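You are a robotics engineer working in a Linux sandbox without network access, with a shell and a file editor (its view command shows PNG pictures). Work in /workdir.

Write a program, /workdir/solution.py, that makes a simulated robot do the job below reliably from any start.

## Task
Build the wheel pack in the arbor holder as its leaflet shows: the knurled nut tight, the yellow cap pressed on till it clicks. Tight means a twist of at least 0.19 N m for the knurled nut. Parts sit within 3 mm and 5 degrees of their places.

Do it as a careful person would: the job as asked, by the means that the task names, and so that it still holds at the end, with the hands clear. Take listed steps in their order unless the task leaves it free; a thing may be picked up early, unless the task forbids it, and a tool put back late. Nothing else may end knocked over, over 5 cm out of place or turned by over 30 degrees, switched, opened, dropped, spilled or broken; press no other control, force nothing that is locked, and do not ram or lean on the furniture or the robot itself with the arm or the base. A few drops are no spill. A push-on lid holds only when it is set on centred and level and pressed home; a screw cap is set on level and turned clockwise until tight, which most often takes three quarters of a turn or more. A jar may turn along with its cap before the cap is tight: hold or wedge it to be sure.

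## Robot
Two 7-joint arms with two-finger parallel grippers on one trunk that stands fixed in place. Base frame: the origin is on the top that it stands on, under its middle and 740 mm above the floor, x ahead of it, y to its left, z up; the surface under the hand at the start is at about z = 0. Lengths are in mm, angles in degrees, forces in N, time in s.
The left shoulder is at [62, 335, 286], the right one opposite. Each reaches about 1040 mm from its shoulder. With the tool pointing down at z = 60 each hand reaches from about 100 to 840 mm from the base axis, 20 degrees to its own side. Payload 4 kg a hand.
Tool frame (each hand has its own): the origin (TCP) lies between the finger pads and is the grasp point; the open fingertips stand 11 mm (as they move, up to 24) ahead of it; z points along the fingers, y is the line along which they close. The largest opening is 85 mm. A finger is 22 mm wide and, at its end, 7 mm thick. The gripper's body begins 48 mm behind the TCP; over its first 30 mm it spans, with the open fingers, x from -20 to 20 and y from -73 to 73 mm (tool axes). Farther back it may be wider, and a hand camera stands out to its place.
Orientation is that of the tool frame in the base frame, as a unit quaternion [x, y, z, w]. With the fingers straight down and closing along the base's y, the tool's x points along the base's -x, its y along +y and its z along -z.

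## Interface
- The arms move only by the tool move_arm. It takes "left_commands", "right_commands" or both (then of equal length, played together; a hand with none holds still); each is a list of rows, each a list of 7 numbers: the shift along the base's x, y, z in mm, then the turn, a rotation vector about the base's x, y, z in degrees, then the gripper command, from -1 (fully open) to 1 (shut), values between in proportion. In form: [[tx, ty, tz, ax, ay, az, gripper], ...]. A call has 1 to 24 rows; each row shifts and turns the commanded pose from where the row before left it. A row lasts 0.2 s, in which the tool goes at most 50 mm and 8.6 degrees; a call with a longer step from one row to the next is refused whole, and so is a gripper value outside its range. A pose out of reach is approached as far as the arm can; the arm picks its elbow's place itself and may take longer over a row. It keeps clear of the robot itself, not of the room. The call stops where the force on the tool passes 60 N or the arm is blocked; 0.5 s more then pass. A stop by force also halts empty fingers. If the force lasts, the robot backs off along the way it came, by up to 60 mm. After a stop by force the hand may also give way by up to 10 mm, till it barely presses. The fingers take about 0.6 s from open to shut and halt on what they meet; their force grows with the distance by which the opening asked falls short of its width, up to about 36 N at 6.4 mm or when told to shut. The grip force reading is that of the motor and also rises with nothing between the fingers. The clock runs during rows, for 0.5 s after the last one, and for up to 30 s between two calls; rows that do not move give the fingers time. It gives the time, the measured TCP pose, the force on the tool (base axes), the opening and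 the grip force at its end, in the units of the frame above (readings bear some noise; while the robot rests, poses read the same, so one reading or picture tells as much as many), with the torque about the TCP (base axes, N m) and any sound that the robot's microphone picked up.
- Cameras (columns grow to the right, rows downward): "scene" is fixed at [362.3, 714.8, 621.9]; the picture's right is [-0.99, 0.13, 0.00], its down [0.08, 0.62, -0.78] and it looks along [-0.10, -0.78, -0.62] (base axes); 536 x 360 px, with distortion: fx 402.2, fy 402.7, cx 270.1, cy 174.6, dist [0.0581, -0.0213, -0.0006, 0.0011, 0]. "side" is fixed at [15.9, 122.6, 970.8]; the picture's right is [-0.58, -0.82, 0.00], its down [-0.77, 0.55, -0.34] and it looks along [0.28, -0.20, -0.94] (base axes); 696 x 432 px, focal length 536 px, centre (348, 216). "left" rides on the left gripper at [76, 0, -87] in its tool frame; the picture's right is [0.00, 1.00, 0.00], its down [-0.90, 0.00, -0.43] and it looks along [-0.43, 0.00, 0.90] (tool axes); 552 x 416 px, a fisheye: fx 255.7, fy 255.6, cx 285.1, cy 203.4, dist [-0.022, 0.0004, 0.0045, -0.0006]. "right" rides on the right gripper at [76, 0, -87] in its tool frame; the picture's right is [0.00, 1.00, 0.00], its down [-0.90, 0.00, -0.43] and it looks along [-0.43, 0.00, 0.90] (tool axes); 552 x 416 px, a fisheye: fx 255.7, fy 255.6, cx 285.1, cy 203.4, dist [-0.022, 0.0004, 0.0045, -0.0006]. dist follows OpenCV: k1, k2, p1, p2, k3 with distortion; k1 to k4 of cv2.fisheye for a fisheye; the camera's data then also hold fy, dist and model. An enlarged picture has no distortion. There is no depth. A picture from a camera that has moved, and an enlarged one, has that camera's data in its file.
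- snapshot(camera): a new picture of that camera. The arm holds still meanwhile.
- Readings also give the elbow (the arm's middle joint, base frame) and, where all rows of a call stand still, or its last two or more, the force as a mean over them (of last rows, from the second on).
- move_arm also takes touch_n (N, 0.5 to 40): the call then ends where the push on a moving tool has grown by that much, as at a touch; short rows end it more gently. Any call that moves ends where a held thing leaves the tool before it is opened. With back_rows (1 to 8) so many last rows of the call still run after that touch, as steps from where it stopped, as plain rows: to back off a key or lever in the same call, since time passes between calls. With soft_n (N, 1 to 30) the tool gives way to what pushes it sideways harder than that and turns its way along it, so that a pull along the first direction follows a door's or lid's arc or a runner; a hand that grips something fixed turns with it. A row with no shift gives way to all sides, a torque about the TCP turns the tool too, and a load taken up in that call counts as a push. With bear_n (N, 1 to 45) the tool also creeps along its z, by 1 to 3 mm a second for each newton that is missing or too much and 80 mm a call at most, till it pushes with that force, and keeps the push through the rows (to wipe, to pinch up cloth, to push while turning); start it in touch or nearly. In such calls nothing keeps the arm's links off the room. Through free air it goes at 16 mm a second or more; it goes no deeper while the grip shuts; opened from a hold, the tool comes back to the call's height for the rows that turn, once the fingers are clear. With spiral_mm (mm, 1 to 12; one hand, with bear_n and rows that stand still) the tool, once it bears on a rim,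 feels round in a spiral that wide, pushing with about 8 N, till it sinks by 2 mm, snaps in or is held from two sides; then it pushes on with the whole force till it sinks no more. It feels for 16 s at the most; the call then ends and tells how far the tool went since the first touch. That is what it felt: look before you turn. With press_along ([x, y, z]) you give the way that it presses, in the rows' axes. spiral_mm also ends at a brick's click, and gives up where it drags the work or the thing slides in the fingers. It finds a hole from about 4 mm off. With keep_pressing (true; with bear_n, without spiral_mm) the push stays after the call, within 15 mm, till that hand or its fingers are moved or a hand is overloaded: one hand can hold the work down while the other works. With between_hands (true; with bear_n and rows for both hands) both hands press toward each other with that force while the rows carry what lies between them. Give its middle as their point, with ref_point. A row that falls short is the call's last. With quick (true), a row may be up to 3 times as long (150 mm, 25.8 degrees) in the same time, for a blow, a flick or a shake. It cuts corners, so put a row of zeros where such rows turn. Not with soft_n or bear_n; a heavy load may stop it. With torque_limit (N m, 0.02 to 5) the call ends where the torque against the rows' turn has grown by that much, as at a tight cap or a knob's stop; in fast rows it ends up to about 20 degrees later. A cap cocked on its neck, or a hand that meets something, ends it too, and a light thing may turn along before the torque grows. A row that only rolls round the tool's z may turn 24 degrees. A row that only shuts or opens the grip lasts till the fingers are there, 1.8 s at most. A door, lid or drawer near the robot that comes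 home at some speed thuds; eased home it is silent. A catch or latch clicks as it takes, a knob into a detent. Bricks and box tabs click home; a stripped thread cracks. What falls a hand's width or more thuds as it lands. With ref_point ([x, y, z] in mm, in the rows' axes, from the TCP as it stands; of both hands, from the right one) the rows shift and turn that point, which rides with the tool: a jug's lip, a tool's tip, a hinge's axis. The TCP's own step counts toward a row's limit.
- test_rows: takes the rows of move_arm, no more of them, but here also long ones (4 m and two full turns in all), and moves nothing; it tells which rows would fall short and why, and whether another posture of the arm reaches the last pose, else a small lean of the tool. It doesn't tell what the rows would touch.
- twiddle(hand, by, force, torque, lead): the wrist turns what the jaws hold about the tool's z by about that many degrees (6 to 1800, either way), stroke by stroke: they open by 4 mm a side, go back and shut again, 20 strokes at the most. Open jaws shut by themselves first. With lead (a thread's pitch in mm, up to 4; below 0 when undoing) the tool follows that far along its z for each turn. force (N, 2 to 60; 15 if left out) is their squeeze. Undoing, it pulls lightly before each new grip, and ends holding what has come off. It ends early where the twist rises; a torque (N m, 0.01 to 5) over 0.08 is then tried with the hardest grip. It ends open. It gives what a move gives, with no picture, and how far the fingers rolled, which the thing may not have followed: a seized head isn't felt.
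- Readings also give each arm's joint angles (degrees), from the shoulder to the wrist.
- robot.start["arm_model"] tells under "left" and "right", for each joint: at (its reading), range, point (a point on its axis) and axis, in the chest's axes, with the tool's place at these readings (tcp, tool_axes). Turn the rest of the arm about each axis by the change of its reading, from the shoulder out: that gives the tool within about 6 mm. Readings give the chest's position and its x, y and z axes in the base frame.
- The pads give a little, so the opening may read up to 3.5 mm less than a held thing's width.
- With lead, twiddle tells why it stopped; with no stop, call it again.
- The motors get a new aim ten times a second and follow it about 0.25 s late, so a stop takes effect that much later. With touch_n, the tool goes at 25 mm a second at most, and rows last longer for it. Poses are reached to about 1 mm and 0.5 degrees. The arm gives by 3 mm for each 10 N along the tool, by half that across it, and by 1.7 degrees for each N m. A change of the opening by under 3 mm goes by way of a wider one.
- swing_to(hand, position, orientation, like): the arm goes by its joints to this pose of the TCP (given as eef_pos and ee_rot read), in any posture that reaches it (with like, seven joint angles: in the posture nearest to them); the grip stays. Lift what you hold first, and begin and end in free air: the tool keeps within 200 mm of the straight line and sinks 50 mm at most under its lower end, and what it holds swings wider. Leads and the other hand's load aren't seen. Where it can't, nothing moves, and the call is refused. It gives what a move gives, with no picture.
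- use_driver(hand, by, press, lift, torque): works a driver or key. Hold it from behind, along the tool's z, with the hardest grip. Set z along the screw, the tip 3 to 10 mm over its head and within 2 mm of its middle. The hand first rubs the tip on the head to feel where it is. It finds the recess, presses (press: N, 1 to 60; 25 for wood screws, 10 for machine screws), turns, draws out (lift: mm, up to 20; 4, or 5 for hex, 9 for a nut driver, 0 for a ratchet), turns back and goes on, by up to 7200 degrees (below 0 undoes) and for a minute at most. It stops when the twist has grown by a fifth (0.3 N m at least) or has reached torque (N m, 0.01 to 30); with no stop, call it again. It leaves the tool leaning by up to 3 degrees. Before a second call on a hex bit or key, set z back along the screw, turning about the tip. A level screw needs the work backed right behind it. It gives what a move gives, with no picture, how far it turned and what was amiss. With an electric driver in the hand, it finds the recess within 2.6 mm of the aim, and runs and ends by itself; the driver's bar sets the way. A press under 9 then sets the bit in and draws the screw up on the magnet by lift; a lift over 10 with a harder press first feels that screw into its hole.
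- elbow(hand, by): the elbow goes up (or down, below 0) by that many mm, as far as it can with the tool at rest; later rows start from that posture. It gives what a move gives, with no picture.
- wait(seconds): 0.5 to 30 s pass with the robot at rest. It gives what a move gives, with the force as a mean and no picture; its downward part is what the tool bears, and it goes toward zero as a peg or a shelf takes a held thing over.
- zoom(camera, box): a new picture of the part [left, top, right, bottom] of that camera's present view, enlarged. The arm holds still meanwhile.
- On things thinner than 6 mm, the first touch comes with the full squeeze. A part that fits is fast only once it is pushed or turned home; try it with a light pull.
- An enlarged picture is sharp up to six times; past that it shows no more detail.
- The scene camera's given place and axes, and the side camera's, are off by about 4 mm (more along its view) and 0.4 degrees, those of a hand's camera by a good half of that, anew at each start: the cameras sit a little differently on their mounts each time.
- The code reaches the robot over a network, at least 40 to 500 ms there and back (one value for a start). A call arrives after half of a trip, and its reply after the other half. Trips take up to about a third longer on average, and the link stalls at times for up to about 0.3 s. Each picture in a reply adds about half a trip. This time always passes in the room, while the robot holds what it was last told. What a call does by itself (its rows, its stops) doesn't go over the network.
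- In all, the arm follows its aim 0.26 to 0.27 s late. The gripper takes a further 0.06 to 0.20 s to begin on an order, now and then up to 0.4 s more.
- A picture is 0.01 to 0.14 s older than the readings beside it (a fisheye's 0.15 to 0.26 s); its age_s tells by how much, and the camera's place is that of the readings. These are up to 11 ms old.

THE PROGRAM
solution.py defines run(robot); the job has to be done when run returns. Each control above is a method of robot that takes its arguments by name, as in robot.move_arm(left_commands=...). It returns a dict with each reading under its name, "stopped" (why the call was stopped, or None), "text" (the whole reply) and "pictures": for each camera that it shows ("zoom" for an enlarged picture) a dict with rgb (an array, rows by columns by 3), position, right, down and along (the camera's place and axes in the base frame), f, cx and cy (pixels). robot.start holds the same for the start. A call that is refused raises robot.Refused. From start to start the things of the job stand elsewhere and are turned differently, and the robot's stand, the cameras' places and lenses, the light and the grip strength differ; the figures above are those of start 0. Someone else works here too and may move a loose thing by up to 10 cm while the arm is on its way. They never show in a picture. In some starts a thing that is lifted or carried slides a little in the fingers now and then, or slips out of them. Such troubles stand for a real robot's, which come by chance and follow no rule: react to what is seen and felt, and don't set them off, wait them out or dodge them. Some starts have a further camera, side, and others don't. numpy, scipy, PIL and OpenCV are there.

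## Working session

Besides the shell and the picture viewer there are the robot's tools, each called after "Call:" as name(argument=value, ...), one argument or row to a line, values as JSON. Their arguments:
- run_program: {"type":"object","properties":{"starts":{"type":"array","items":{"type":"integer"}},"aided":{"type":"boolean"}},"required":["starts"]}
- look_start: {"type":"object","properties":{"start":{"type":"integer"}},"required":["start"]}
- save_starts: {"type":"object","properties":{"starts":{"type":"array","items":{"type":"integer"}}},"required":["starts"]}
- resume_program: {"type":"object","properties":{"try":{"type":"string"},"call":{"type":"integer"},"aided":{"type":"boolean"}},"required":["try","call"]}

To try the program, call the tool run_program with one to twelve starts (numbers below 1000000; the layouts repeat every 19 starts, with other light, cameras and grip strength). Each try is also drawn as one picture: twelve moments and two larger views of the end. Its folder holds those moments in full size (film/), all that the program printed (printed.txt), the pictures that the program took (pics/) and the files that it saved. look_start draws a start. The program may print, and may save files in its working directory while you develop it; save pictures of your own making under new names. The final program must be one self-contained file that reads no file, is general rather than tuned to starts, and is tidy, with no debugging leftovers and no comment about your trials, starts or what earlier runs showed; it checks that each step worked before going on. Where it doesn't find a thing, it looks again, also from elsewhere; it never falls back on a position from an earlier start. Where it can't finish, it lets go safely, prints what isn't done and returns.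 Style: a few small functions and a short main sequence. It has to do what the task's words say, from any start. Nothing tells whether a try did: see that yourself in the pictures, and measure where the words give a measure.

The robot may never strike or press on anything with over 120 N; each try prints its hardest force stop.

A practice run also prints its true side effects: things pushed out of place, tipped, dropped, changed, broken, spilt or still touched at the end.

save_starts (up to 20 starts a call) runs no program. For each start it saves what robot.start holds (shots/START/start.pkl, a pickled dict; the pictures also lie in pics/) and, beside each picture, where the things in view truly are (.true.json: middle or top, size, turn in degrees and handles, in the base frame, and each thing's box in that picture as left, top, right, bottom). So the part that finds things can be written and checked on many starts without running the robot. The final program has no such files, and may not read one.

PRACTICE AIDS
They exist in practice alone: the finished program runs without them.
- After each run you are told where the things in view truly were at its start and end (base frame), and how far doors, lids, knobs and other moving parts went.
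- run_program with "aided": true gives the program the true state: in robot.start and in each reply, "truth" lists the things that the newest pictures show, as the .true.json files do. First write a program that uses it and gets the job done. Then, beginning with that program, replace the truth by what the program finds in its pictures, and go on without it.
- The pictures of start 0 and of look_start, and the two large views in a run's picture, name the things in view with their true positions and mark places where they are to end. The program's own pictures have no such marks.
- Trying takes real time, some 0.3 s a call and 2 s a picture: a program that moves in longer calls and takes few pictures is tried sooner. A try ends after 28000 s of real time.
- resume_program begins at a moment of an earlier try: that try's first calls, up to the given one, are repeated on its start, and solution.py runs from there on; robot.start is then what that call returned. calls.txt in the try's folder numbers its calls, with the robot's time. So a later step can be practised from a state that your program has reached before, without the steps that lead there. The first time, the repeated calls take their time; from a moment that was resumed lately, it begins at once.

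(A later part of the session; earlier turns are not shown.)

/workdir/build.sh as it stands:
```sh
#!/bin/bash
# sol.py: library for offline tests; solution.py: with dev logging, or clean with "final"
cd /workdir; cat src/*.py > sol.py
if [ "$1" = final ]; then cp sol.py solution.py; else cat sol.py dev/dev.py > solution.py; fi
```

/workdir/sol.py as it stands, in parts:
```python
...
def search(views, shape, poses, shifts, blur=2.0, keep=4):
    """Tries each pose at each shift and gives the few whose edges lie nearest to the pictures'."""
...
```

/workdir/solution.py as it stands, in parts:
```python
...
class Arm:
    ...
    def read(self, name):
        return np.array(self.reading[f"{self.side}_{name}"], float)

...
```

```bash
cd /workdir && rm -f dev/patch.py && ./build.sh && python3 -c "import ast;ast.parse(open('solution.py').read())" && grep -n "handy" dev/dev.py solution.py; cat dev/dev.py
```

```text
# ================================================================ DEV ONLY
import pickle, time, os, sys, json, resource
np.set_printoptions(suppress=True, precision=1, linewidth=220)
_log = open('log.txt', 'w')
class _G: cap = 4200; most = 13; fails = 0; n = 0; t = 0; truth = {}; k = 0; job = None; cost = {}; t0 = time.time()
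def L(*a): print(f'[{_G.n} {_G.t:.0f}s]', *a, file=_log, flush=True)
TN = {'arbor': 'wheel arbor', 'wide wheel': 'wide grinding wheel', 'narrow wheel': 'narrow grinding wheel', 'cup wheel': 'cup grinding wheel', 'yellow cap': 'thread cap'}
class _Robot:
    def __init__(s, r): s.r = r; s.start = r.start; s.Refused = r.Refused
    def __getattr__(s, name):
        def call(**kw):
            _G.n += 1; t0 = time.time()
            if t0 - _G.t0 > _G.cap: raise SystemExit('dev time cap')
            try: r = getattr(s.r, name)(**kw)
            except s.r.Refused as e: L('    REFUSED', name, e); raise
            _G.t = r.get('t', _G.t); c = _G.cost.setdefault(name, [0, 0]); c[0] += 1; c[1] += round(time.time() - t0, 1)
            for t in r.get('truth', []): _G.truth[t['name']] = t
            if name == 'wait' and 'heard' in r['text']: L('    wait', [x for x in r['text'].split('\n') if 'heard' in x])
            h = kw.get('hand') or ('left' if 'left_commands' in kw else 'right' if 'right_commands' in kw else None)
            if h:
                ex = [x for x in r['text'].split('\n') if not x.startswith(('left', 'right', 'chest', 't:', 'truth', 'stops so', 'stopped in'))]
                rows = kw.get(h + '_commands'); d = f"{len(rows)}x{np.sum(rows, 0)[:6]}" if rows else ''
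                L('   ', h[0], name[:5], d, {k: v for k, v in kw.items() if k not in ('hand', 'position', 'orientation', 'like', h + '_commands', 'touch_n')} or '', r[h + '_eef_pos'], 'F', r[h + '_force'], 'M', r[h + '_ft_torque'], 'w', r[h + '_grip_width'],
                  np.round(r[h + '_joint angles']).astype(int) if name == 'swing_to' else '', ('STOP ' + r['stopped'][:90]) if r['stopped'] else '', [x[:400] for x in ex] or '')
            return r
        return call
def _draw(v, shape, pose, sz=360):
    im = (255 * (np.clip(v.rgb, 0, 255) / 255.) ** 0.75).astype(np.uint8)
    if pose is not None:
        p, _, g, w = match(v, shape, pose, 0.6)
        for q, k in zip(v.project(p), w): cv2.circle(im, (int(q[0] * 4), int(q[1] * 4)), 6, (0, 255, 0) if k > 0.3 else (255, 0, 255), -1, shift=2)
    return cv2.resize(im, (sz, sz), interpolation=cv2.INTER_AREA)
_views = []
_view0 = Arm.view
def _view(s, *a):
    v = _view0(s, *a); _views.append(v); del _views[:-2]; return v
Arm.view = _view
def _save(tag, views, shape, pose):
    for v in views:
        _G.k += 1; im = _draw(v, shape, pose); cv2.putText(im, f'{_G.n} {tag}', (4, 14), 0, 0.45, (255, 255, 0)); cv2.imwrite(f'fit_{_G.k:03d}.jpg', im[..., ::-1])
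_last = {}
def _wrap(name, before=None, after=None):
    f = globals()[name]
    def g(*a, **kw):
        t = time.time()
        if before: before(*a, **kw)
        try: r = f(*a, **kw)
        except Failed as e:
            L(name, 'FAILED', e, *([f"{_last['near'][1]:.2f} {_last['rated'][1]:.2f}"] if name == 'inspect' and 'near' in _last else []))
            if name in ('inspect', 'grip', 'measure_hold'): _save(name + ' failed', _views[-2:] if name == 'inspect' else _views[-1:], None, None)
            _G.fails += name in ('fit', 'move_aside', 'tighten', 'press')
            if _G.fails > _G.most: raise SystemExit('dev failure cap')
            raise
        if after: after(r, time.time() - t, *a, **kw)
        return r
    globals()[name] = g
def _err(part, pose):
    T = _G.truth.get(TN.get(part.name, part.name))
    if pose is None: return 'None'
    c = pose[0] + pose[1][:, 2] * (56 if part.shape is ARBOR else 0)
    return f"{c} tilt {angle(pose[1][:, 2], Z):.1f} yaw {np.degrees(np.arctan2(pose[1][1, 0], pose[1][0, 0])) % 90:.1f}" + (f" TRUE {T['centre']} {T['tilt']} {T['yaw'] % 90}" if T else '')
def _dump(job, *a):
    _G.job = job
    def armstate(x):
        d = {k: v for k, v in vars(x).items() if k not in ('lens', 'robot')}
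        d['reading'] = {k: v for k, v in x.reading.items() if k != 'pictures'}
        d['hold'] = x.hold and (x.hold.part.name, x.hold.pose, x.hold.width); return d
    st = dict(holder=job.holder, ground=job.ground.astype(np.float16), surveys=job.surveys, last=[p.last for p in job.parts], heights=job.heights.astype(np.float16), parts=[(p.pose, p.fitted, p.loose, [t.pose for t in p.tried]) for p in job.parts], arms=[armstate(x) for x in job.arms])
    pickle.dump(st, open(f'state_{_G.n}.pkl', 'wb'))
def restore(job, path, keep_reading=False):
    st = pickle.load(open(path, 'rb')); job.holder = st['holder']; job.heights = st['heights'].astype(np.float32); job.ground = st.get('ground', st['heights']).astype(np.float32); job.surveys = st.get('surveys', 1)
    for p, l in zip(job.parts, st.get('last', [])): p.last = l
    for p, (pose, fitted, loose, tried) in zip(job.parts, st['parts']): p.pose, p.fitted, p.loose, p.tried = pose, fitted, loose, [Plan(t, None, 0, 0) for t in tried]
    by = {a.side: a for a in job.arms}; job.arms = [by[d['side']] for d in st['arms']]
    for a, d in zip(job.arms, st['arms']):
        for k, v in d.items():
            if k != 'reading' or keep_reading: setattr(a, k, v)
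        if a.hold: a.hold = Hold(next(p for p in job.parts if p.name == a.hold[0]), *a.hold[1:])
def _keep(name):
    return lambda r, t, *a, **k: _last.__setitem__(name, r)
def _mem(): return f'real {time.time() - _G.t0:.0f}s mem {resource.getrusage(0).ru_maxrss >> 10}'
_wrap('between_pads', after=_keep('pads')); _wrap('refine', after=_keep('refine')); _wrap('best_fit', after=_keep('best')); _wrap('fit_near', after=_keep('near')); _wrap('rated', after=_keep('rated'))
_wrap('find_holder', after=lambda r, t, v: L('holder', r[0][0], f'{r[1]:.2f}'))
_wrap('measure_holder', after=lambda r, t, job, arm: L('calib', arm.side, arm.holder[0], turn_vector(arm.holder[1]), arm.mount))
_wrap('find', after=lambda r, t, v, part, o, g: L('find', part.name, f'{r[1]:.2f}', _err(part, r[0]), f'{t:.0f}s'))
def _map(r, t, vs, ground, parts):
    m = np.dstack([mosaic(vs, [v.rgb[..., k] for v in vs], CELLS + 12 * Z) for k in range(3)]); H = np.maximum(r, part_heights(parts))
    cm = cv2.applyColorMap(np.uint8(np.clip(np.sqrt(H / 150), 0, 1) * 255), cv2.COLORMAP_TURBO)[..., ::-1]
    cv2.imwrite(f'map_{_G.n}.jpg', np.vstack([np.uint8(np.clip(x, 0, 255))[40:380][::-1, ::-1] for x in (1.3 * m, .5 * m + .6 * cm * (H > 0)[..., None])])[..., ::-1])
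_wrap('bench_heights', after=_map)
for _n in ('fit', 'tighten', 'press'):
    _wrap(_n, before=lambda job, part, n=_n: (_dump(job), L('=====', n, part.name, _mem())))
_wrap('inspect', after=lambda r, t, job, arm, part: (L('inspect', part.name, f"{_last['near'][1]:.2f} {_last['rated'][1]:.2f}", _err(part, part.pose)), _save('inspect', _views[-2:], part.shape, part.pose), _dump(job)))
def _plan(r, t, *a):
    if r is None: return L('plan None', f'{t:.1f}s')
    h = r.hold.pose; L('plan', r.hold.part.name, r.arm.side, f'cost {r.cost:.1f} lean {np.degrees(np.arctan2(h[1][0, 2], -h[1][2, 2])):.0f} tcp', inverse(h)[0], 'open', r.opening, 'z', np.round(r.pose[1][:, 2] * 100), 'x', np.round(r.pose[1][:, 0] * 100), f'{t:.1f}s')
_wrap('plan_grip', after=_plan)
def _hold(r, t, arm):
    h = arm.hold; L('hold', h.pose[0], 'axis', np.round(h.pose[1][:, 2] * 100, 1), f"score {_last['pads'][1]:.2f} change {r:.1f}", _err(h.part, compose(arm.pose, h.pose))); _save('hold', _views[-1:], h.part.shape, compose(arm.pose, h.pose))
_wrap('measure_hold', after=_hold)
_wrap('grip', after=lambda r, t, job, arm, part, plan: (L('gripped', f"hover score {_last['refine'][1]:.2f} shift", _last['refine'][0][0] - part.pose[0]), _save('hover', _views[-1:], part.shape, _last['refine'][0])))
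_wrap('pick', after=lambda r, t, job, *a: _dump(job))
_wrap('bring_over', after=lambda r, t, job, arm, h: (L('over; low', r[0]), _dump(job)))
_wrap('slide_down', after=lambda r, t, arm, level, f: L(f'slid, short {arm.pose[0][2] - level:.1f}'))
_wrap('free_hand', before=lambda job, arm: arm.slipped and L('free_hand: slipped', arm.read('grip_width'), job.room().headroom(arm.pose, hand_skin(0))))
_wrap('set_down', before=lambda job, arm: L('set_down', arm.hold.part.name))
_wrap('relocate', before=lambda job, part: L('relocate', part.name, part.last))
_wrap('look_on_pack', after=lambda r, t, job, part: L('on pack', r, _err(part, part.pose), f'{t:.0f}s'))
_wrap('route', after=lambda r, t, *a: (len(r) > 3 or t > 1) and L('route', len(r), f'{t:.1f}s'))
_wrap('check_seat', after=lambda r, t, job, part, h: (L('seat', r is not None, f"{_last['best'][1]:.2f} {_last['rated'][1]:.2f}", _last['best'][0][0] - on_holder(job.arms[0], part, h)[0], _err(part, _last['best'][0])), _save('seat', _views[-2:], part.shape, _last['best'][0])))
for _n in ('insert', 'move_aside', 'survey', 'locate_holder'): _wrap(_n)
_run0, _Job0 = run, Job
class Job(_Job0):
    def __init__(s, robot):
        if os.path.exists('/workdir/resume.txt') and robot.start['t'] > 0:
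            path = open('/workdir/resume.txt').read().strip(); st = robot.start
            robot.start = dict(st, pictures=pickle.load(open(os.path.dirname(path) + '/lens.pkl', 'rb')))
            _Job0.__init__(s, robot); restore(s, path); _G.n = int(path.split('_')[-1][:-4])
        else: _Job0.__init__(s, robot)
        pickle.dump({a.side: a.lens for a in s.arms}, open('lens.pkl', 'wb')); _G.job = s
def run(robot):
    robot = _Robot(robot)
    try:
        if os.path.exists('/workdir/dev/exp.py') and robot.start['t'] > 0: exec(open('/workdir/dev/exp.py').read(), globals()); experiment(Job(robot))
        else: _run0(robot)
    except (Failed, SystemExit) as e: print('ENDED', repr(e))
    finally: L(_G.cost, time.process_time()); print(f'calls {_G.n} sim {_G.t:.0f}s real {time.time() - _G.t0:.0f}s mem {resource.getrusage(0).ru_maxrss >> 10}')
if os.path.exists('/workdir/dev/patch.py'): exec(open('/workdir/dev/patch.py').read())
```

Call:
run_program(
  starts=[95,101,102,106,108,114,120,121],
  aided=true,
)

```text
start 95: the program ran to its end; ended at 2029 s after 823 calls; force stops 0; side effects: none; picture: runs/026_start95/film.png
truly, at the start (base frame, mm): wheel arbor middle [287.0, 215.0, 23.0], turned 0.0 degrees; blue spacer middle [214.0, 163.0, 15.0], turned -7.0 degrees; wide grinding wheel middle [204.0, -175.0, 30.0], turned -93.0 degrees; black spacer middle [166.0, 47.0, 12.0], turned 24.0 degrees; narrow grinding wheel middle [287.0, -109.0, 28.0], turned -93.0 degrees; red spacer middle [244.0, 339.0, 16.0], turned -75.0 degrees; cup grinding wheel middle [364.0, -177.0, 38.0], turned -93.0 degrees; brass bush middle [148.0, 200.0, 14.0], turned 144.0 degrees; knurled nut middle [417.0, 78.0, 8.0], turned -128.0 degrees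; thread cap middle [225.0, -254.0, 9.0], turned -115.0 degrees; wheel carton middle [624.0, 218.0, 440.0], turned -86.0 degrees; wheel carton middle [628.0, 85.0, 440.0], turned -94.0 degrees; wheel pack leaflet middle [579.0, 40.0, 133.0], turned -90.0 degrees; wheel carton middle [632.0, 350.0, 440.0], turned -90.0 degrees; spacer board middle [336.0, 245.0, 13.0], turned -92.0 degrees; long hose middle [390.0, 415.0, 51.0], turned -90.0 degrees
truly, at the end (base frame, mm): wheel arbor middle [315.0, 40.0, 114.0], turned 178.0 degrees; blue spacer middle [315.0, 40.0, 72.0], turned 3.0 degrees; wide grinding wheel middle [315.0, 40.0, 85.0], turned -62.0 degrees; black spacer middle [315.0, 40.0, 103.0], turned 14.0 degrees; narrow grinding wheel middle [315.0, 40.0, 119.0], turned -64.0 degrees; red spacer middle [315.0, 40.0, 132.0], turned -107.0 degrees; cup grinding wheel middle [315.0, 40.0, 155.0], turned -137.0 degrees; brass bush middle [315.0, 40.0, 161.0], turned 118.0 degrees; knurled nut middle [315.0, 40.0, 184.0], turned -108.0 degrees; thread cap middle [315.0, 40.0, 204.0], turned -95.0 degrees
The arbor needs another grip.
The red spacer slipped.
The red spacer slipped.
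The cup wheel slipped.
The brass bush has moved.
The brass bush is not where it was seen.
The brass bush slipped.
The wheel pack is built.
calls 823 sim 2028s real 2375s mem 325

start 101: the program ran to its end; ended at 1861 s after 780 calls; force stops 0; side effects: none; picture: runs/026_start101/film.png
truly, at the start (base frame, mm): wheel arbor middle [352.0, 287.0, 23.0], turned 0.0 degrees; blue spacer middle [238.0, 79.0, 14.0], turned 134.0 degrees; wide grinding wheel middle [290.0, -335.0, 30.0], turned -90.0 degrees; black spacer middle [473.0, -115.0, 12.0], turned -9.0 degrees; narrow grinding wheel middle [370.0, -265.0, 28.0], turned -90.0 degrees; red spacer middle [353.0, -181.0, 9.0], turned -126.0 degrees; cup grinding wheel middle [450.0, -330.0, 38.0], turned -90.0 degrees; brass bush middle [199.0, -3.0, 14.0], turned 140.0 degrees; knurled nut middle [241.0, -119.0, 8.0], turned -63.0 degrees; thread cap middle [296.0, -401.0, 9.0], turned 124.0 degrees; wheel carton middle [678.0, -65.0, 440.0], turned -94.0 degrees; wheel carton middle [674.0, 67.0, 440.0], turned -86.0 degrees; wheel carton middle [682.0, 200.0, 440.0], turned -90.0 degrees; wheel pack leaflet middle [629.0, -110.0, 133.0], turned -90.0 degrees; spacer board middle [376.0, 86.0, 13.0], turned -91.0 degrees; wheel board middle [370.0, -300.0, 15.0], turned -90.0 degrees
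truly, at the end (base frame, mm): wheel arbor middle [365.0, -110.0, 114.0], turned 88.0 degrees; blue spacer middle [365.0, -110.0, 72.0], turned -153.0 degrees; wide grinding wheel middle [365.0, -110.0, 85.0], turned -90.0 degrees; black spacer middle [365.0, -110.0, 103.0], turned -30.0 degrees; narrow grinding wheel middle [365.0, -110.0, 119.0], turned -75.0 degrees; red spacer middle [365.0, -110.0, 132.0], turned -107.0 degrees; cup grinding wheel middle [365.0, -110.0, 155.0], turned -53.0 degrees; brass bush middle [365.0, -110.0, 161.0], turned 102.0 degrees; knurled nut middle [365.0, -110.0, 184.0], turned -48.0 degrees; thread cap middle [365.0, -110.0, 204.0], turned 124.0 degrees
The arbor needs another grip.
The cup wheel slipped.
The cup wheel slipped.
The cup wheel slipped.
The cup wheel has moved.
The cup wheel is not where it was seen.
The cup wheel needs another grip.
The cup wheel is not where it was seen.
The wheel pack is built.
calls 780 sim 1861s real 2305s mem 332

start 102: the program ran to its end; ended at 1595 s after 651 calls; force stops 0; side effects: none; picture: runs/026_start102/film.png
truly, at the start (base frame, mm): wheel arbor middle [510.0, 401.0, 17.0], turned -178.0 degrees; blue spacer middle [281.0, 91.0, 8.0], turned 14.0 degrees; wide grinding wheel middle [189.0, -194.0, 30.0], turned -107.0 degrees; black spacer middle [228.0, 285.0, 12.0], turned 166.0 degrees; narrow grinding wheel middle [286.0, -151.0, 28.0], turned -107.0 degrees; red spacer middle [364.0, 177.0, 21.0], turned 102.0 degrees; cup grinding wheel middle [344.0, -236.0, 38.0], turned -107.0 degrees; brass bush middle [479.0, 74.0, 14.0], turned -7.0 degrees; knurled nut middle [338.0, 70.0, 8.0], turned 177.0 degrees; thread cap middle [216.0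, -38.0, 9.0], turned 95.0 degrees; wheel carton middle [674.0, 168.0, 440.0], turned -86.0 degrees; wheel carton middle [678.0, 35.0, 440.0], turned -94.0 degrees; spacer board middle [386.0, 189.0, 13.0], turned -91.0 degrees; wheel carton middle [682.0, 300.0, 440.0], turned -90.0 degrees; wheel pack leaflet middle [630.0, -26.0, 133.0], turned -90.0 degrees; wheel board middle [276.0, -184.0, 15.0], turned -107.0 degrees
truly, at the end (base frame, mm): wheel arbor middle [365.0, -10.0, 114.0], turned 88.0 degrees; blue spacer middle [365.0, -10.0, 72.0], turned 7.0 degrees; wide grinding wheel middle [365.0, -10.0, 85.0], turned -75.0 degrees; black spacer middle [365.0, -10.0, 103.0], turned 106.0 degrees; narrow grinding wheel middle [365.0, -10.0, 119.0], turned -110.0 degrees; red spacer middle [365.0, -10.0, 132.0], turned 129.0 degrees; cup grinding wheel middle [365.0, -10.0, 155.0], turned -136.0 degrees; brass bush middle [365.0, -10.0, 161.0], turned -33.0 degrees; knurled nut middle [365.0, -10.0, 184.0], turned 143.0 degrees; thread cap middle [365.0, -10.0, 204.0], turned 68.0 degrees
The arbor needs another grip.
The black spacer has moved.
The black spacer is not where it was seen.
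The wheel pack is built.
calls 651 sim 1595s real 2006s mem 328

start 106: the program ran to its end; ended at 1641 s after 692 calls; force stops 0; side effects: none; picture: runs/026_start106/film.png
truly, at the start (base frame, mm): wheel arbor middle [531.0, 399.0, 17.0], turned -156.0 degrees; blue spacer middle [479.0, 154.0, 16.0], turned -76.0 degrees; wide grinding wheel middle [186.0, -230.0, 30.0], turned -112.0 degrees; black spacer middle [304.0, -46.0, 18.0], turned -159.0 degrees; narrow grinding wheel middle [286.0, -195.0, 28.0], turned -112.0 degrees; red spacer middle [490.0, 22.0, 9.0], turned -133.0 degrees; cup grinding wheel middle [336.0, -285.0, 38.0], turned -112.0 degrees; brass bush middle [423.0, -70.0, 20.0], turned -44.0 degrees; knurled nut middle [416.0, 53.0, 15.0], turned -33.0 degrees; thread cap middle [422.0, -3.0, 9.0], turned 16.0 degrees; wheel carton middle [674.0, 168.0, 440.0], turned -86.0 degrees; wheel carton middle [678.0, 35.0, 440.0], turned -94.0 degrees; wheel carton middle [682.0, 300.0, 440.0], turned -90.0 degrees; wheel pack leaflet middle [628.0, -9.0, 133.0], turned -89.0 degrees; spacer board middle [348.0, 180.0, 13.0], turned -90.0 degrees; wheel board middle [273.0, -228.0, 15.0], turned -112.0 degrees
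truly, at the end (base frame, mm): wheel arbor middle [365.0, -10.0, 114.0], turned 88.0 degrees; blue spacer middle [365.0, -10.0, 72.0], turned -131.0 degrees; wide grinding wheel middle [365.0, -10.0, 85.0], turned -90.0 degrees; black spacer middle [365.0, -10.0, 103.0], turned -153.0 degrees; narrow grinding wheel middle [365.0, -10.0, 119.0], turned -66.0 degrees; red spacer middle [365.0, -10.0, 132.0], turned -152.0 degrees; cup grinding wheel middle [365.0, -10.0, 155.0], turned -88.0 degrees; brass bush middle [365.0, -10.0, 161.0], turned 10.0 degrees; knurled nut middle [365.0, -10.0, 184.0], turned -101.0 degrees; thread cap middle [365.0, -10.0, 204.0], turned 11.0 degrees
The arbor needs another grip.
The red spacer slipped.
The wheel pack is built.
calls 692 sim 1641s real 1978s mem 327

start 108: the program ran to its end; ended at 1766 s after 753 calls; force stops 0; side effects: none; picture: runs/026_start108/film.png
truly, at the start (base frame, mm): wheel arbor middle [544.0, 250.0, 17.0], turned 94.0 degrees; blue spacer middle [202.0, 5.0, 8.0], turned -170.0 degrees; wide grinding wheel middle [240.0, -252.0, 30.0], turned -100.0 degrees; black spacer middle [228.0, -78.0, 12.0], turned 48.0 degrees; narrow grinding wheel middle [332.0, -198.0, 28.0], turned -100.0 degrees; red spacer middle [176.0, 256.0, 21.0], turned -63.0 degrees; cup grinding wheel middle [399.0, -276.0, 38.0], turned -100.0 degrees; brass bush middle [305.0, 63.0, 19.0], turned -103.0 degrees; knurled nut middle [401.0, 55.0, 8.0], turned 12.0 degrees; thread cap middle [169.0, -111.0, 11.0], turned 93.0 degrees; wheel carton middle [628.0, 35.0, 440.0], turned -94.0 degrees; wheel carton middle [624.0, 168.0, 440.0], turned -86.0 degrees; wheel pack leaflet middle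 [581.0, -21.0, 133.0], turned -90.0 degrees; wheel board middle [325.0, -232.0, 15.0], turned -100.0 degrees; wheel carton middle [632.0, 300.0, 440.0], turned -90.0 degrees; spacer board middle [291.0, 207.0, 13.0], turned -97.0 degrees
truly, at the end (base frame, mm): wheel arbor middle [315.0, -10.0, 114.0], turned -92.0 degrees; blue spacer middle [315.0, -10.0, 72.0], turned 148.0 degrees; wide grinding wheel middle [315.0, -10.0, 85.0], turned -79.0 degrees; black spacer middle [315.0, -10.0, 103.0], turned 76.0 degrees; narrow grinding wheel middle [315.0, -10.0, 119.0], turned -58.0 degrees; red spacer middle [315.0, -10.0, 132.0], turned -85.0 degrees; cup grinding wheel middle [315.0, -10.0, 155.0], turned -86.0 degrees; brass bush middle [315.0, -10.0, 161.0], turned -172.0 degrees; knurled nut middle [315.0, -10.0, 184.0], turned 40.0 degrees; thread cap middle [315.0, -10.0, 204.0], turned -178.0 degrees
The arbor needs another grip.
The arbor needs another grip.
The black spacer slipped.
The red spacer slipped.
The yellow cap needs another grip.
The wheel pack is built.
calls 753 sim 1766s real 2173s mem 332

start 114: the program ran to its end; ended at 1627 s after 617 calls; force stops 0; side effects: none; picture: runs/026_start114/film.png
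truly, at the start (base frame, mm): wheel arbor middle [287.0, 215.0, 23.0], turned 0.0 degrees; blue spacer middle [214.0, 163.0, 15.0], turned -7.0 degrees; wide grinding wheel middle [204.0, -175.0, 30.0], turned -93.0 degrees; black spacer middle [166.0, 47.0, 12.0], turned 24.0 degrees; narrow grinding wheel middle [287.0, -109.0, 28.0], turned -93.0 degrees; red spacer middle [244.0, 339.0, 16.0], turned -75.0 degrees; cup grinding wheel middle [364.0, -177.0, 38.0], turned -93.0 degrees; brass bush middle [148.0, 200.0, 14.0], turned 144.0 degrees; knurled nut middle [417.0, 78.0, 8.0], turned -128.0 degrees; thread cap middle [225.0, -254.0, 9.0], turned -115.0 degrees; wheel carton middle [628.0, 85.0, 440.0], turned -94.0 degrees; wheel carton middle [624.0, 218.0, 440.0], turned -86.0 degrees; wheel pack leaflet middle [579.0, 40.0, 133.0], turned -90.0 degrees; wheel board middle [285.0, -144.0, 15.0], turned -93.0 degrees; spacer board middle [336.0, 245.0, 13.0], turned -92.0 degrees; long hose middle [390.0, 415.0, 51.0], turned -90.0 degrees
truly, at the end (base frame, mm): wheel arbor middle [315.0, 40.0, 114.0], turned -92.0 degrees; blue spacer middle [315.0, 40.0, 72.0], turned 54.0 degrees; wide grinding wheel middle [315.0, 40.0, 85.0], turned -64.0 degrees; black spacer middle [315.0, 40.0, 103.0], turned 38.0 degrees; narrow grinding wheel middle [315.0, 40.0, 119.0], turned -95.0 degrees; red spacer middle [315.0, 40.0, 132.0], turned 165.0 degrees; cup grinding wheel middle [315.0, 40.0, 155.0], turned -69.0 degrees; brass bush middle [315.0, 40.0, 161.0], turned 94.0 degrees; knurled nut middle [315.0, 40.0, 184.0], turned -146.0 degrees; thread cap middle [315.0, 40.0, 204.0], turned -145.0 degrees
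The arbor needs another grip.
The wheel pack is built.
calls 617 sim 1627s real 1988s mem 327

start 120: the program ran to its end; ended at 1744 s after 755 calls; force stops 0; side effects: none; picture: runs/026_start120/film.png
truly, at the start (base frame, mm): wheel arbor middle [352.0, 287.0, 23.0], turned 0.0 degrees; blue spacer middle [238.0, 79.0, 14.0], turned 134.0 degrees; wide grinding wheel middle [290.0, -335.0, 30.0], turned -90.0 degrees; black spacer middle [473.0, -115.0, 12.0], turned -9.0 degrees; narrow grinding wheel middle [370.0, -265.0, 28.0], turned -90.0 degrees; red spacer middle [353.0, -181.0, 9.0], turned -126.0 degrees; cup grinding wheel middle [450.0, -330.0, 38.0], turned -90.0 degrees; brass bush middle [199.0, -3.0, 14.0], turned 140.0 degrees; knurled nut middle [241.0, -119.0, 8.0], turned -63.0 degrees; thread cap middle [296.0, -401.0, 9.0], turned 124.0 degrees; wheel carton middle [678.0, -65.0, 440.0], turned -94.0 degrees; wheel carton middle [674.0, 67.0, 440.0], turned -86.0 degrees; wheel carton middle [682.0, 200.0, 440.0], turned -90.0 degrees; wheel pack leaflet middle [629.0, -110.0, 133.0], turned -90.0 degrees; wheel board middle [370.0, -300.0, 15.0], turned -90.0 degrees; spacer board middle [376.0, 86.0, 13.0], turned -91.0 degrees
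truly, at the end (base frame, mm): wheel arbor middle [365.0, -110.0, 114.0], turned 88.0 degrees; blue spacer middle [365.0, -110.0, 72.0], turned -150.0 degrees; wide grinding wheel middle [365.0, -110.0, 85.0], turned -131.0 degrees; black spacer middle [365.0, -110.0, 103.0], turned -55.0 degrees; narrow grinding wheel middle [365.0, -110.0, 119.0], turned -92.0 degrees; red spacer middle [365.0, -110.0, 132.0], turned -76.0 degrees; cup grinding wheel middle [365.0, -110.0, 155.0], turned -21.0 degrees; brass bush middle [365.0, -110.0, 161.0], turned 101.0 degrees; knurled nut middle [365.0, -110.0, 184.0], turned -55.0 degrees; thread cap middle [365.0, -110.0, 204.0], turned 116.0 degrees
The arbor needs another grip.
The wide wheel slipped.
The yellow cap slipped.
The yellow cap slipped.
The yellow cap needs another grip.
The wheel pack is built.
calls 755 sim 1744s real 2172s mem 327

start 121: the program ran to its end; ended at 1696 s after 648 calls; force stops 0; side effects: none; picture: runs/026_start121/film.png
truly, at the start (base frame, mm): wheel arbor middle [510.0, 401.0, 17.0], turned -178.0 degrees; blue spacer middle [281.0, 91.0, 8.0], turned 14.0 degrees; wide grinding wheel middle [189.0, -194.0, 30.0], turned -107.0 degrees; black spacer middle [228.0, 285.0, 12.0], turned 166.0 degrees; narrow grinding wheel middle [286.0, -151.0, 28.0], turned -107.0 degrees; red spacer middle [364.0, 177.0, 21.0], turned 102.0 degrees; cup grinding wheel middle [344.0, -236.0, 38.0], turned -107.0 degrees; brass bush middle [479.0, 74.0, 14.0], turned -7.0 degrees; knurled nut middle [338.0, 70.0, 8.0], turned 177.0 degrees; thread cap middle [216.0, -38.0, 9.0], turned 95.0 degrees; wheel carton middle [678.0, 35.0, 440.0], turned -94.0 degrees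; wheel carton middle [674.0, 168.0, 440.0], turned -86.0 degrees; wheel pack leaflet middle [630.0, -26.0, 133.0], turned -90.0 degrees; spacer board middle [386.0, 189.0, 13.0], turned -91.0 degrees; wheel carton middle [682.0, 300.0, 440.0], turned -90.0 degrees; long hose middle [440.0, 365.0, 51.0], turned -90.0 degrees
truly, at the end (base frame, mm): wheel arbor middle [365.0, -10.0, 114.0], turned 88.0 degrees; blue spacer middle [365.0, -10.0, 72.0], turned -16.0 degrees; wide grinding wheel middle [365.0, -10.0, 85.0], turned -81.0 degrees; black spacer middle [365.0, -10.0, 103.0], turned 164.0 degrees; narrow grinding wheel middle [365.0, -10.0, 119.0], turned -106.0 degrees; red spacer middle [365.0, -10.0, 132.0], turned 135.0 degrees; cup grinding wheel middle [365.0, -10.0, 155.0], turned -100.0 degrees; brass bush middle [365.0, -10.0, 161.0], turned -35.0 degrees; knurled nut middle [365.0, -10.0, 184.0], turned 142.0 degrees; thread cap middle [365.0, -10.0, 204.0], turned 130.0 degrees
The arbor needs another grip.
The arbor has moved.
The arbor is not where it was seen.
The wheel pack is built.
calls 648 sim 1696s real 2054s mem 334
```

```bash
cd /workdir && cp -r src /tmp/src_after_026 && grep -il "leant\|blocked" runs/026_*/log.txt; for d in runs/026_*; do echo "== $d"; grep -h "FAILED" $d/log.txt | grep -v "^.*\] \(pick\|fit\|insert\) FAILED" | cut -c1-150; grep -h "leant\|blocked\|REFUSED\|crack" $d/log.txt | cut -c1-260 | head -5; grep -h "heard" $d/log.txt | sed 's/.*heard/heard/' | cut -c1-40 | sort | uniq -c | tr '\n' ';'; echo; done
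```

```text
== runs/026_start101
[445 988s] free_hand FAILED the cup wheel slipped
[488 1082s] grip FAILED the cup wheel has moved
[496 1103s] inspect FAILED the cup wheel is not where it was seen 0.13 0.00
[560 1240s] inspect FAILED the cup wheel is not where it was seen 0.28 0.04
      1 heard: snap'];
== runs/026_start102
[271 634s] grip FAILED the black spacer has moved
[280 662s] inspect FAILED the black spacer is not where it was seen 0.02 0.00
      1 heard: snap'];
== runs/026_start106
      1 heard: snap'];
== runs/026_start108
[442 963s] bring_over FAILED the red spacer slipped
      1 heard: snap'];      1 heard: thud', 'stopped (right hand): the;      1 heard: thud'];
== runs/026_start114
      1 heard: snap'];
== runs/026_start120
[588 1429s] bring_over FAILED the yellow cap slipped
      1 heard: snap'];      1 heard: thud', 'stopped (left hand): the ;      1 heard: thud'];
== runs/026_start121
[129 326s] grip FAILED the arbor has moved
[138 350s] inspect FAILED the arbor is not where it was seen 0.03 0.00
      1 heard: snap'];
== runs/026_start95
[363 850s] set_down FAILED the red spacer slipped
[363 850s] free_hand FAILED the red spacer slipped
[467 1077s] bring_over FAILED the cup wheel slipped
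[563 1285s] grip FAILED the brass bush has moved
[571 1303s] inspect FAILED the brass bush is not where it was seen 0.03 0.00
      1 heard: snap'];      1 heard: thud', 'stopped (left hand): the ;      1 heard: thud'];
```

```bash
cd /workdir && cat > /tmp/f.py <<'EOF'
import re,sys,glob,numpy as np
for f in sorted(glob.glob(f'runs/{sys.argv[1]}_*/log.txt')):
    print('==',f); step=''
    for l in open(f):
        if '=====' in l: step=' '.join(l.split()[3:6])
        m=re.search(r' F \[([^\]]*)\]',l)
        if m:
            F=np.array([float(x) for x in m.group(1).split(',')])
            if np.linalg.norm(F)>14: print('  ',step,l[:230].rstrip())
EOF
python3 /tmp/f.py 026 | head -70; grep -h "torque_limit': 0.25" runs/026_*/log.txt | grep -v bear_n | cut -c1-330
```

```text
== runs/026_start101/log.txt
   press yellow cap [770 1831s]     l move_ 19x[  0.   0. -18.   0.   0.   0.]  [365.1, -111.4, 236.6] F [-3.1, 2.6, 17.2] M [0.08, 0.06, 0.01] w 0.0
== runs/026_start102/log.txt
== runs/026_start106/log.txt
   fit arbor real [189 444s]     r move_ 4x[-0.4  0.1 -1.3  0.   0.   0. ]  [365.2, -8.7, 174.8] F [-2.9, -3.3, 15.6] M [-0.03, 0.11, 0.01] w 19.8
   fit arbor real [190 445s]     r move_ 4x[-0.3 -0.3 -1.3  0.   0.   0. ]  [365.2, -8.7, 174.7] F [-3.2, -1.1, 17.3] M [-0.08, 0.12, -0.06] w 19.8
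   fit arbor real [191 447s]     r move_ 4x[-0.4 -0.  -1.2  0.   0.   0. ]  [365.2, -8.7, 174.7] F [-3.8, -2.2, 19.3] M [-0.11, 0.11, -0.02] w 19.8
   fit arbor real [192 448s]     r move_ 4x[-0.4 -0.2 -1.2  0.   0.   0. ]  [365.2, -8.7, 174.4] F [-4.4, -2.4, 20.4] M [-0.06, 0.08, -0.03] w 19.8
   fit arbor real [193 450s]     r move_ 4x[-0.5 -0.2 -0.9  0.   0.   0. ]  [365.3, -8.8, 173.9] F [-1.9, -0.5, 19.0] M [-0.06, 0.1, 0.02] w 19.8
== runs/026_start108/log.txt
== runs/026_start114/log.txt
== runs/026_start120/log.txt
== runs/026_start121/log.txt
== runs/026_start95/log.txt
   fit arbor real [159 380s]     l move_ 4x[ 0.   0.  -0.8  0.   0.   0. ]  [315.7, 42.6, 185.8] F [-2.3, 2.1, 13.9] M [0.04, 0.14, 0.04] w 19.5
   fit arbor real [160 381s]     l move_ 4x[-0.3  0.3 -0.8  0.   0.   0. ]  [315.7, 42.6, 185.7] F [-1.9, 1.6, 15.5] M [0.06, 0.12, 0.01] w 19.5
[715 1711s]     l move_ 24x[ 0.   0.   0.   0.   0.  -9.6] {'torque_limit': 0.25} [364.9, -110.0, 201.7] F [0.5, 0.4, 0.5] M [0.04, 0.04, 0.05] w 32.7  STOP stopped in row 4 (left hand): the torque grew by the amount asked; the commanded pose is n 
[582 1455s]     r move_ 24x[ 0.   0.   0.   0.   0.  -9.6] {'torque_limit': 0.25} [365.1, -9.5, 202.1] F [0.2, 0.6, -0.2] M [0.03, -0.02, 0.06] w 33.3  STOP stopped in row 4 (right hand): the torque grew by the amount asked; the commanded pose is  
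[623 1501s]     l move_ 24x[ 0.   0.   0.   0.   0.  -9.6] {'torque_limit': 0.25} [365.7, -9.7, 204.2] F [-0.5, 0.0, -0.9] M [-0.01, -0.03, 0.03] w 32.6  STOP stopped in row 4 (left hand): the torque grew by the amount asked; the commanded pose is n 
[658 1534s]     r move_ 24x[ 0.   0.   0.   0.   0.  -9.6] {'torque_limit': 0.25} [314.6, -9.4, 201.4] F [0.6, 1.0, -0.5] M [0.02, 0.01, 0.02] w 34.2  STOP stopped in row 12 (right hand): the torque grew by the amount asked; the commanded pose is 
[545 1449s]     r move_ 24x[ 0.   0.   0.   0.   0.  -9.6] {'torque_limit': 0.25} [314.8, 40.8, 202.2] F [0.9, 1.4, 0.4] M [-0.04, -0.02, 0.02] w 33.1  STOP stopped in row 6 (right hand): the torque grew by the amount asked; the commanded pose is  
[555 1355s]     l move_ 24x[ 0.   0.   0.   0.   0.  -9.6] {'torque_limit': 0.25} [364.7, -109.8, 202.2] F [-1.0, -0.5, -0.4] M [-0.02, -0.03, 0.05] w 32.6  STOP stopped in row 4 (left hand): the torque grew by the amount asked; the commanded pose is n 
[580 1549s]     r move_ 24x[ 0.   0.   0.   0.   0.  -9.6] {'torque_limit': 0.25} [364.7, -9.7, 204.5] F [0.1, 0.8, 0.3] M [-0.03, 0.0, 0.06] w 32.6  STOP stopped in row 8 (right hand): the torque grew by the amount asked; the commanded pose is  
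[754 1862s]     r move_ 24x[ 0.   0.   0.   0.   0.  -9.6] {'torque_limit': 0.25} [315.1, 39.7, 202.9] F [-0.9, -0.1, 0.7] M [0.0, 0.02, 0.04] w 32.8  STOP stopped in row 4 (right hand): the torque grew by the amount asked; the commanded pose is  
```

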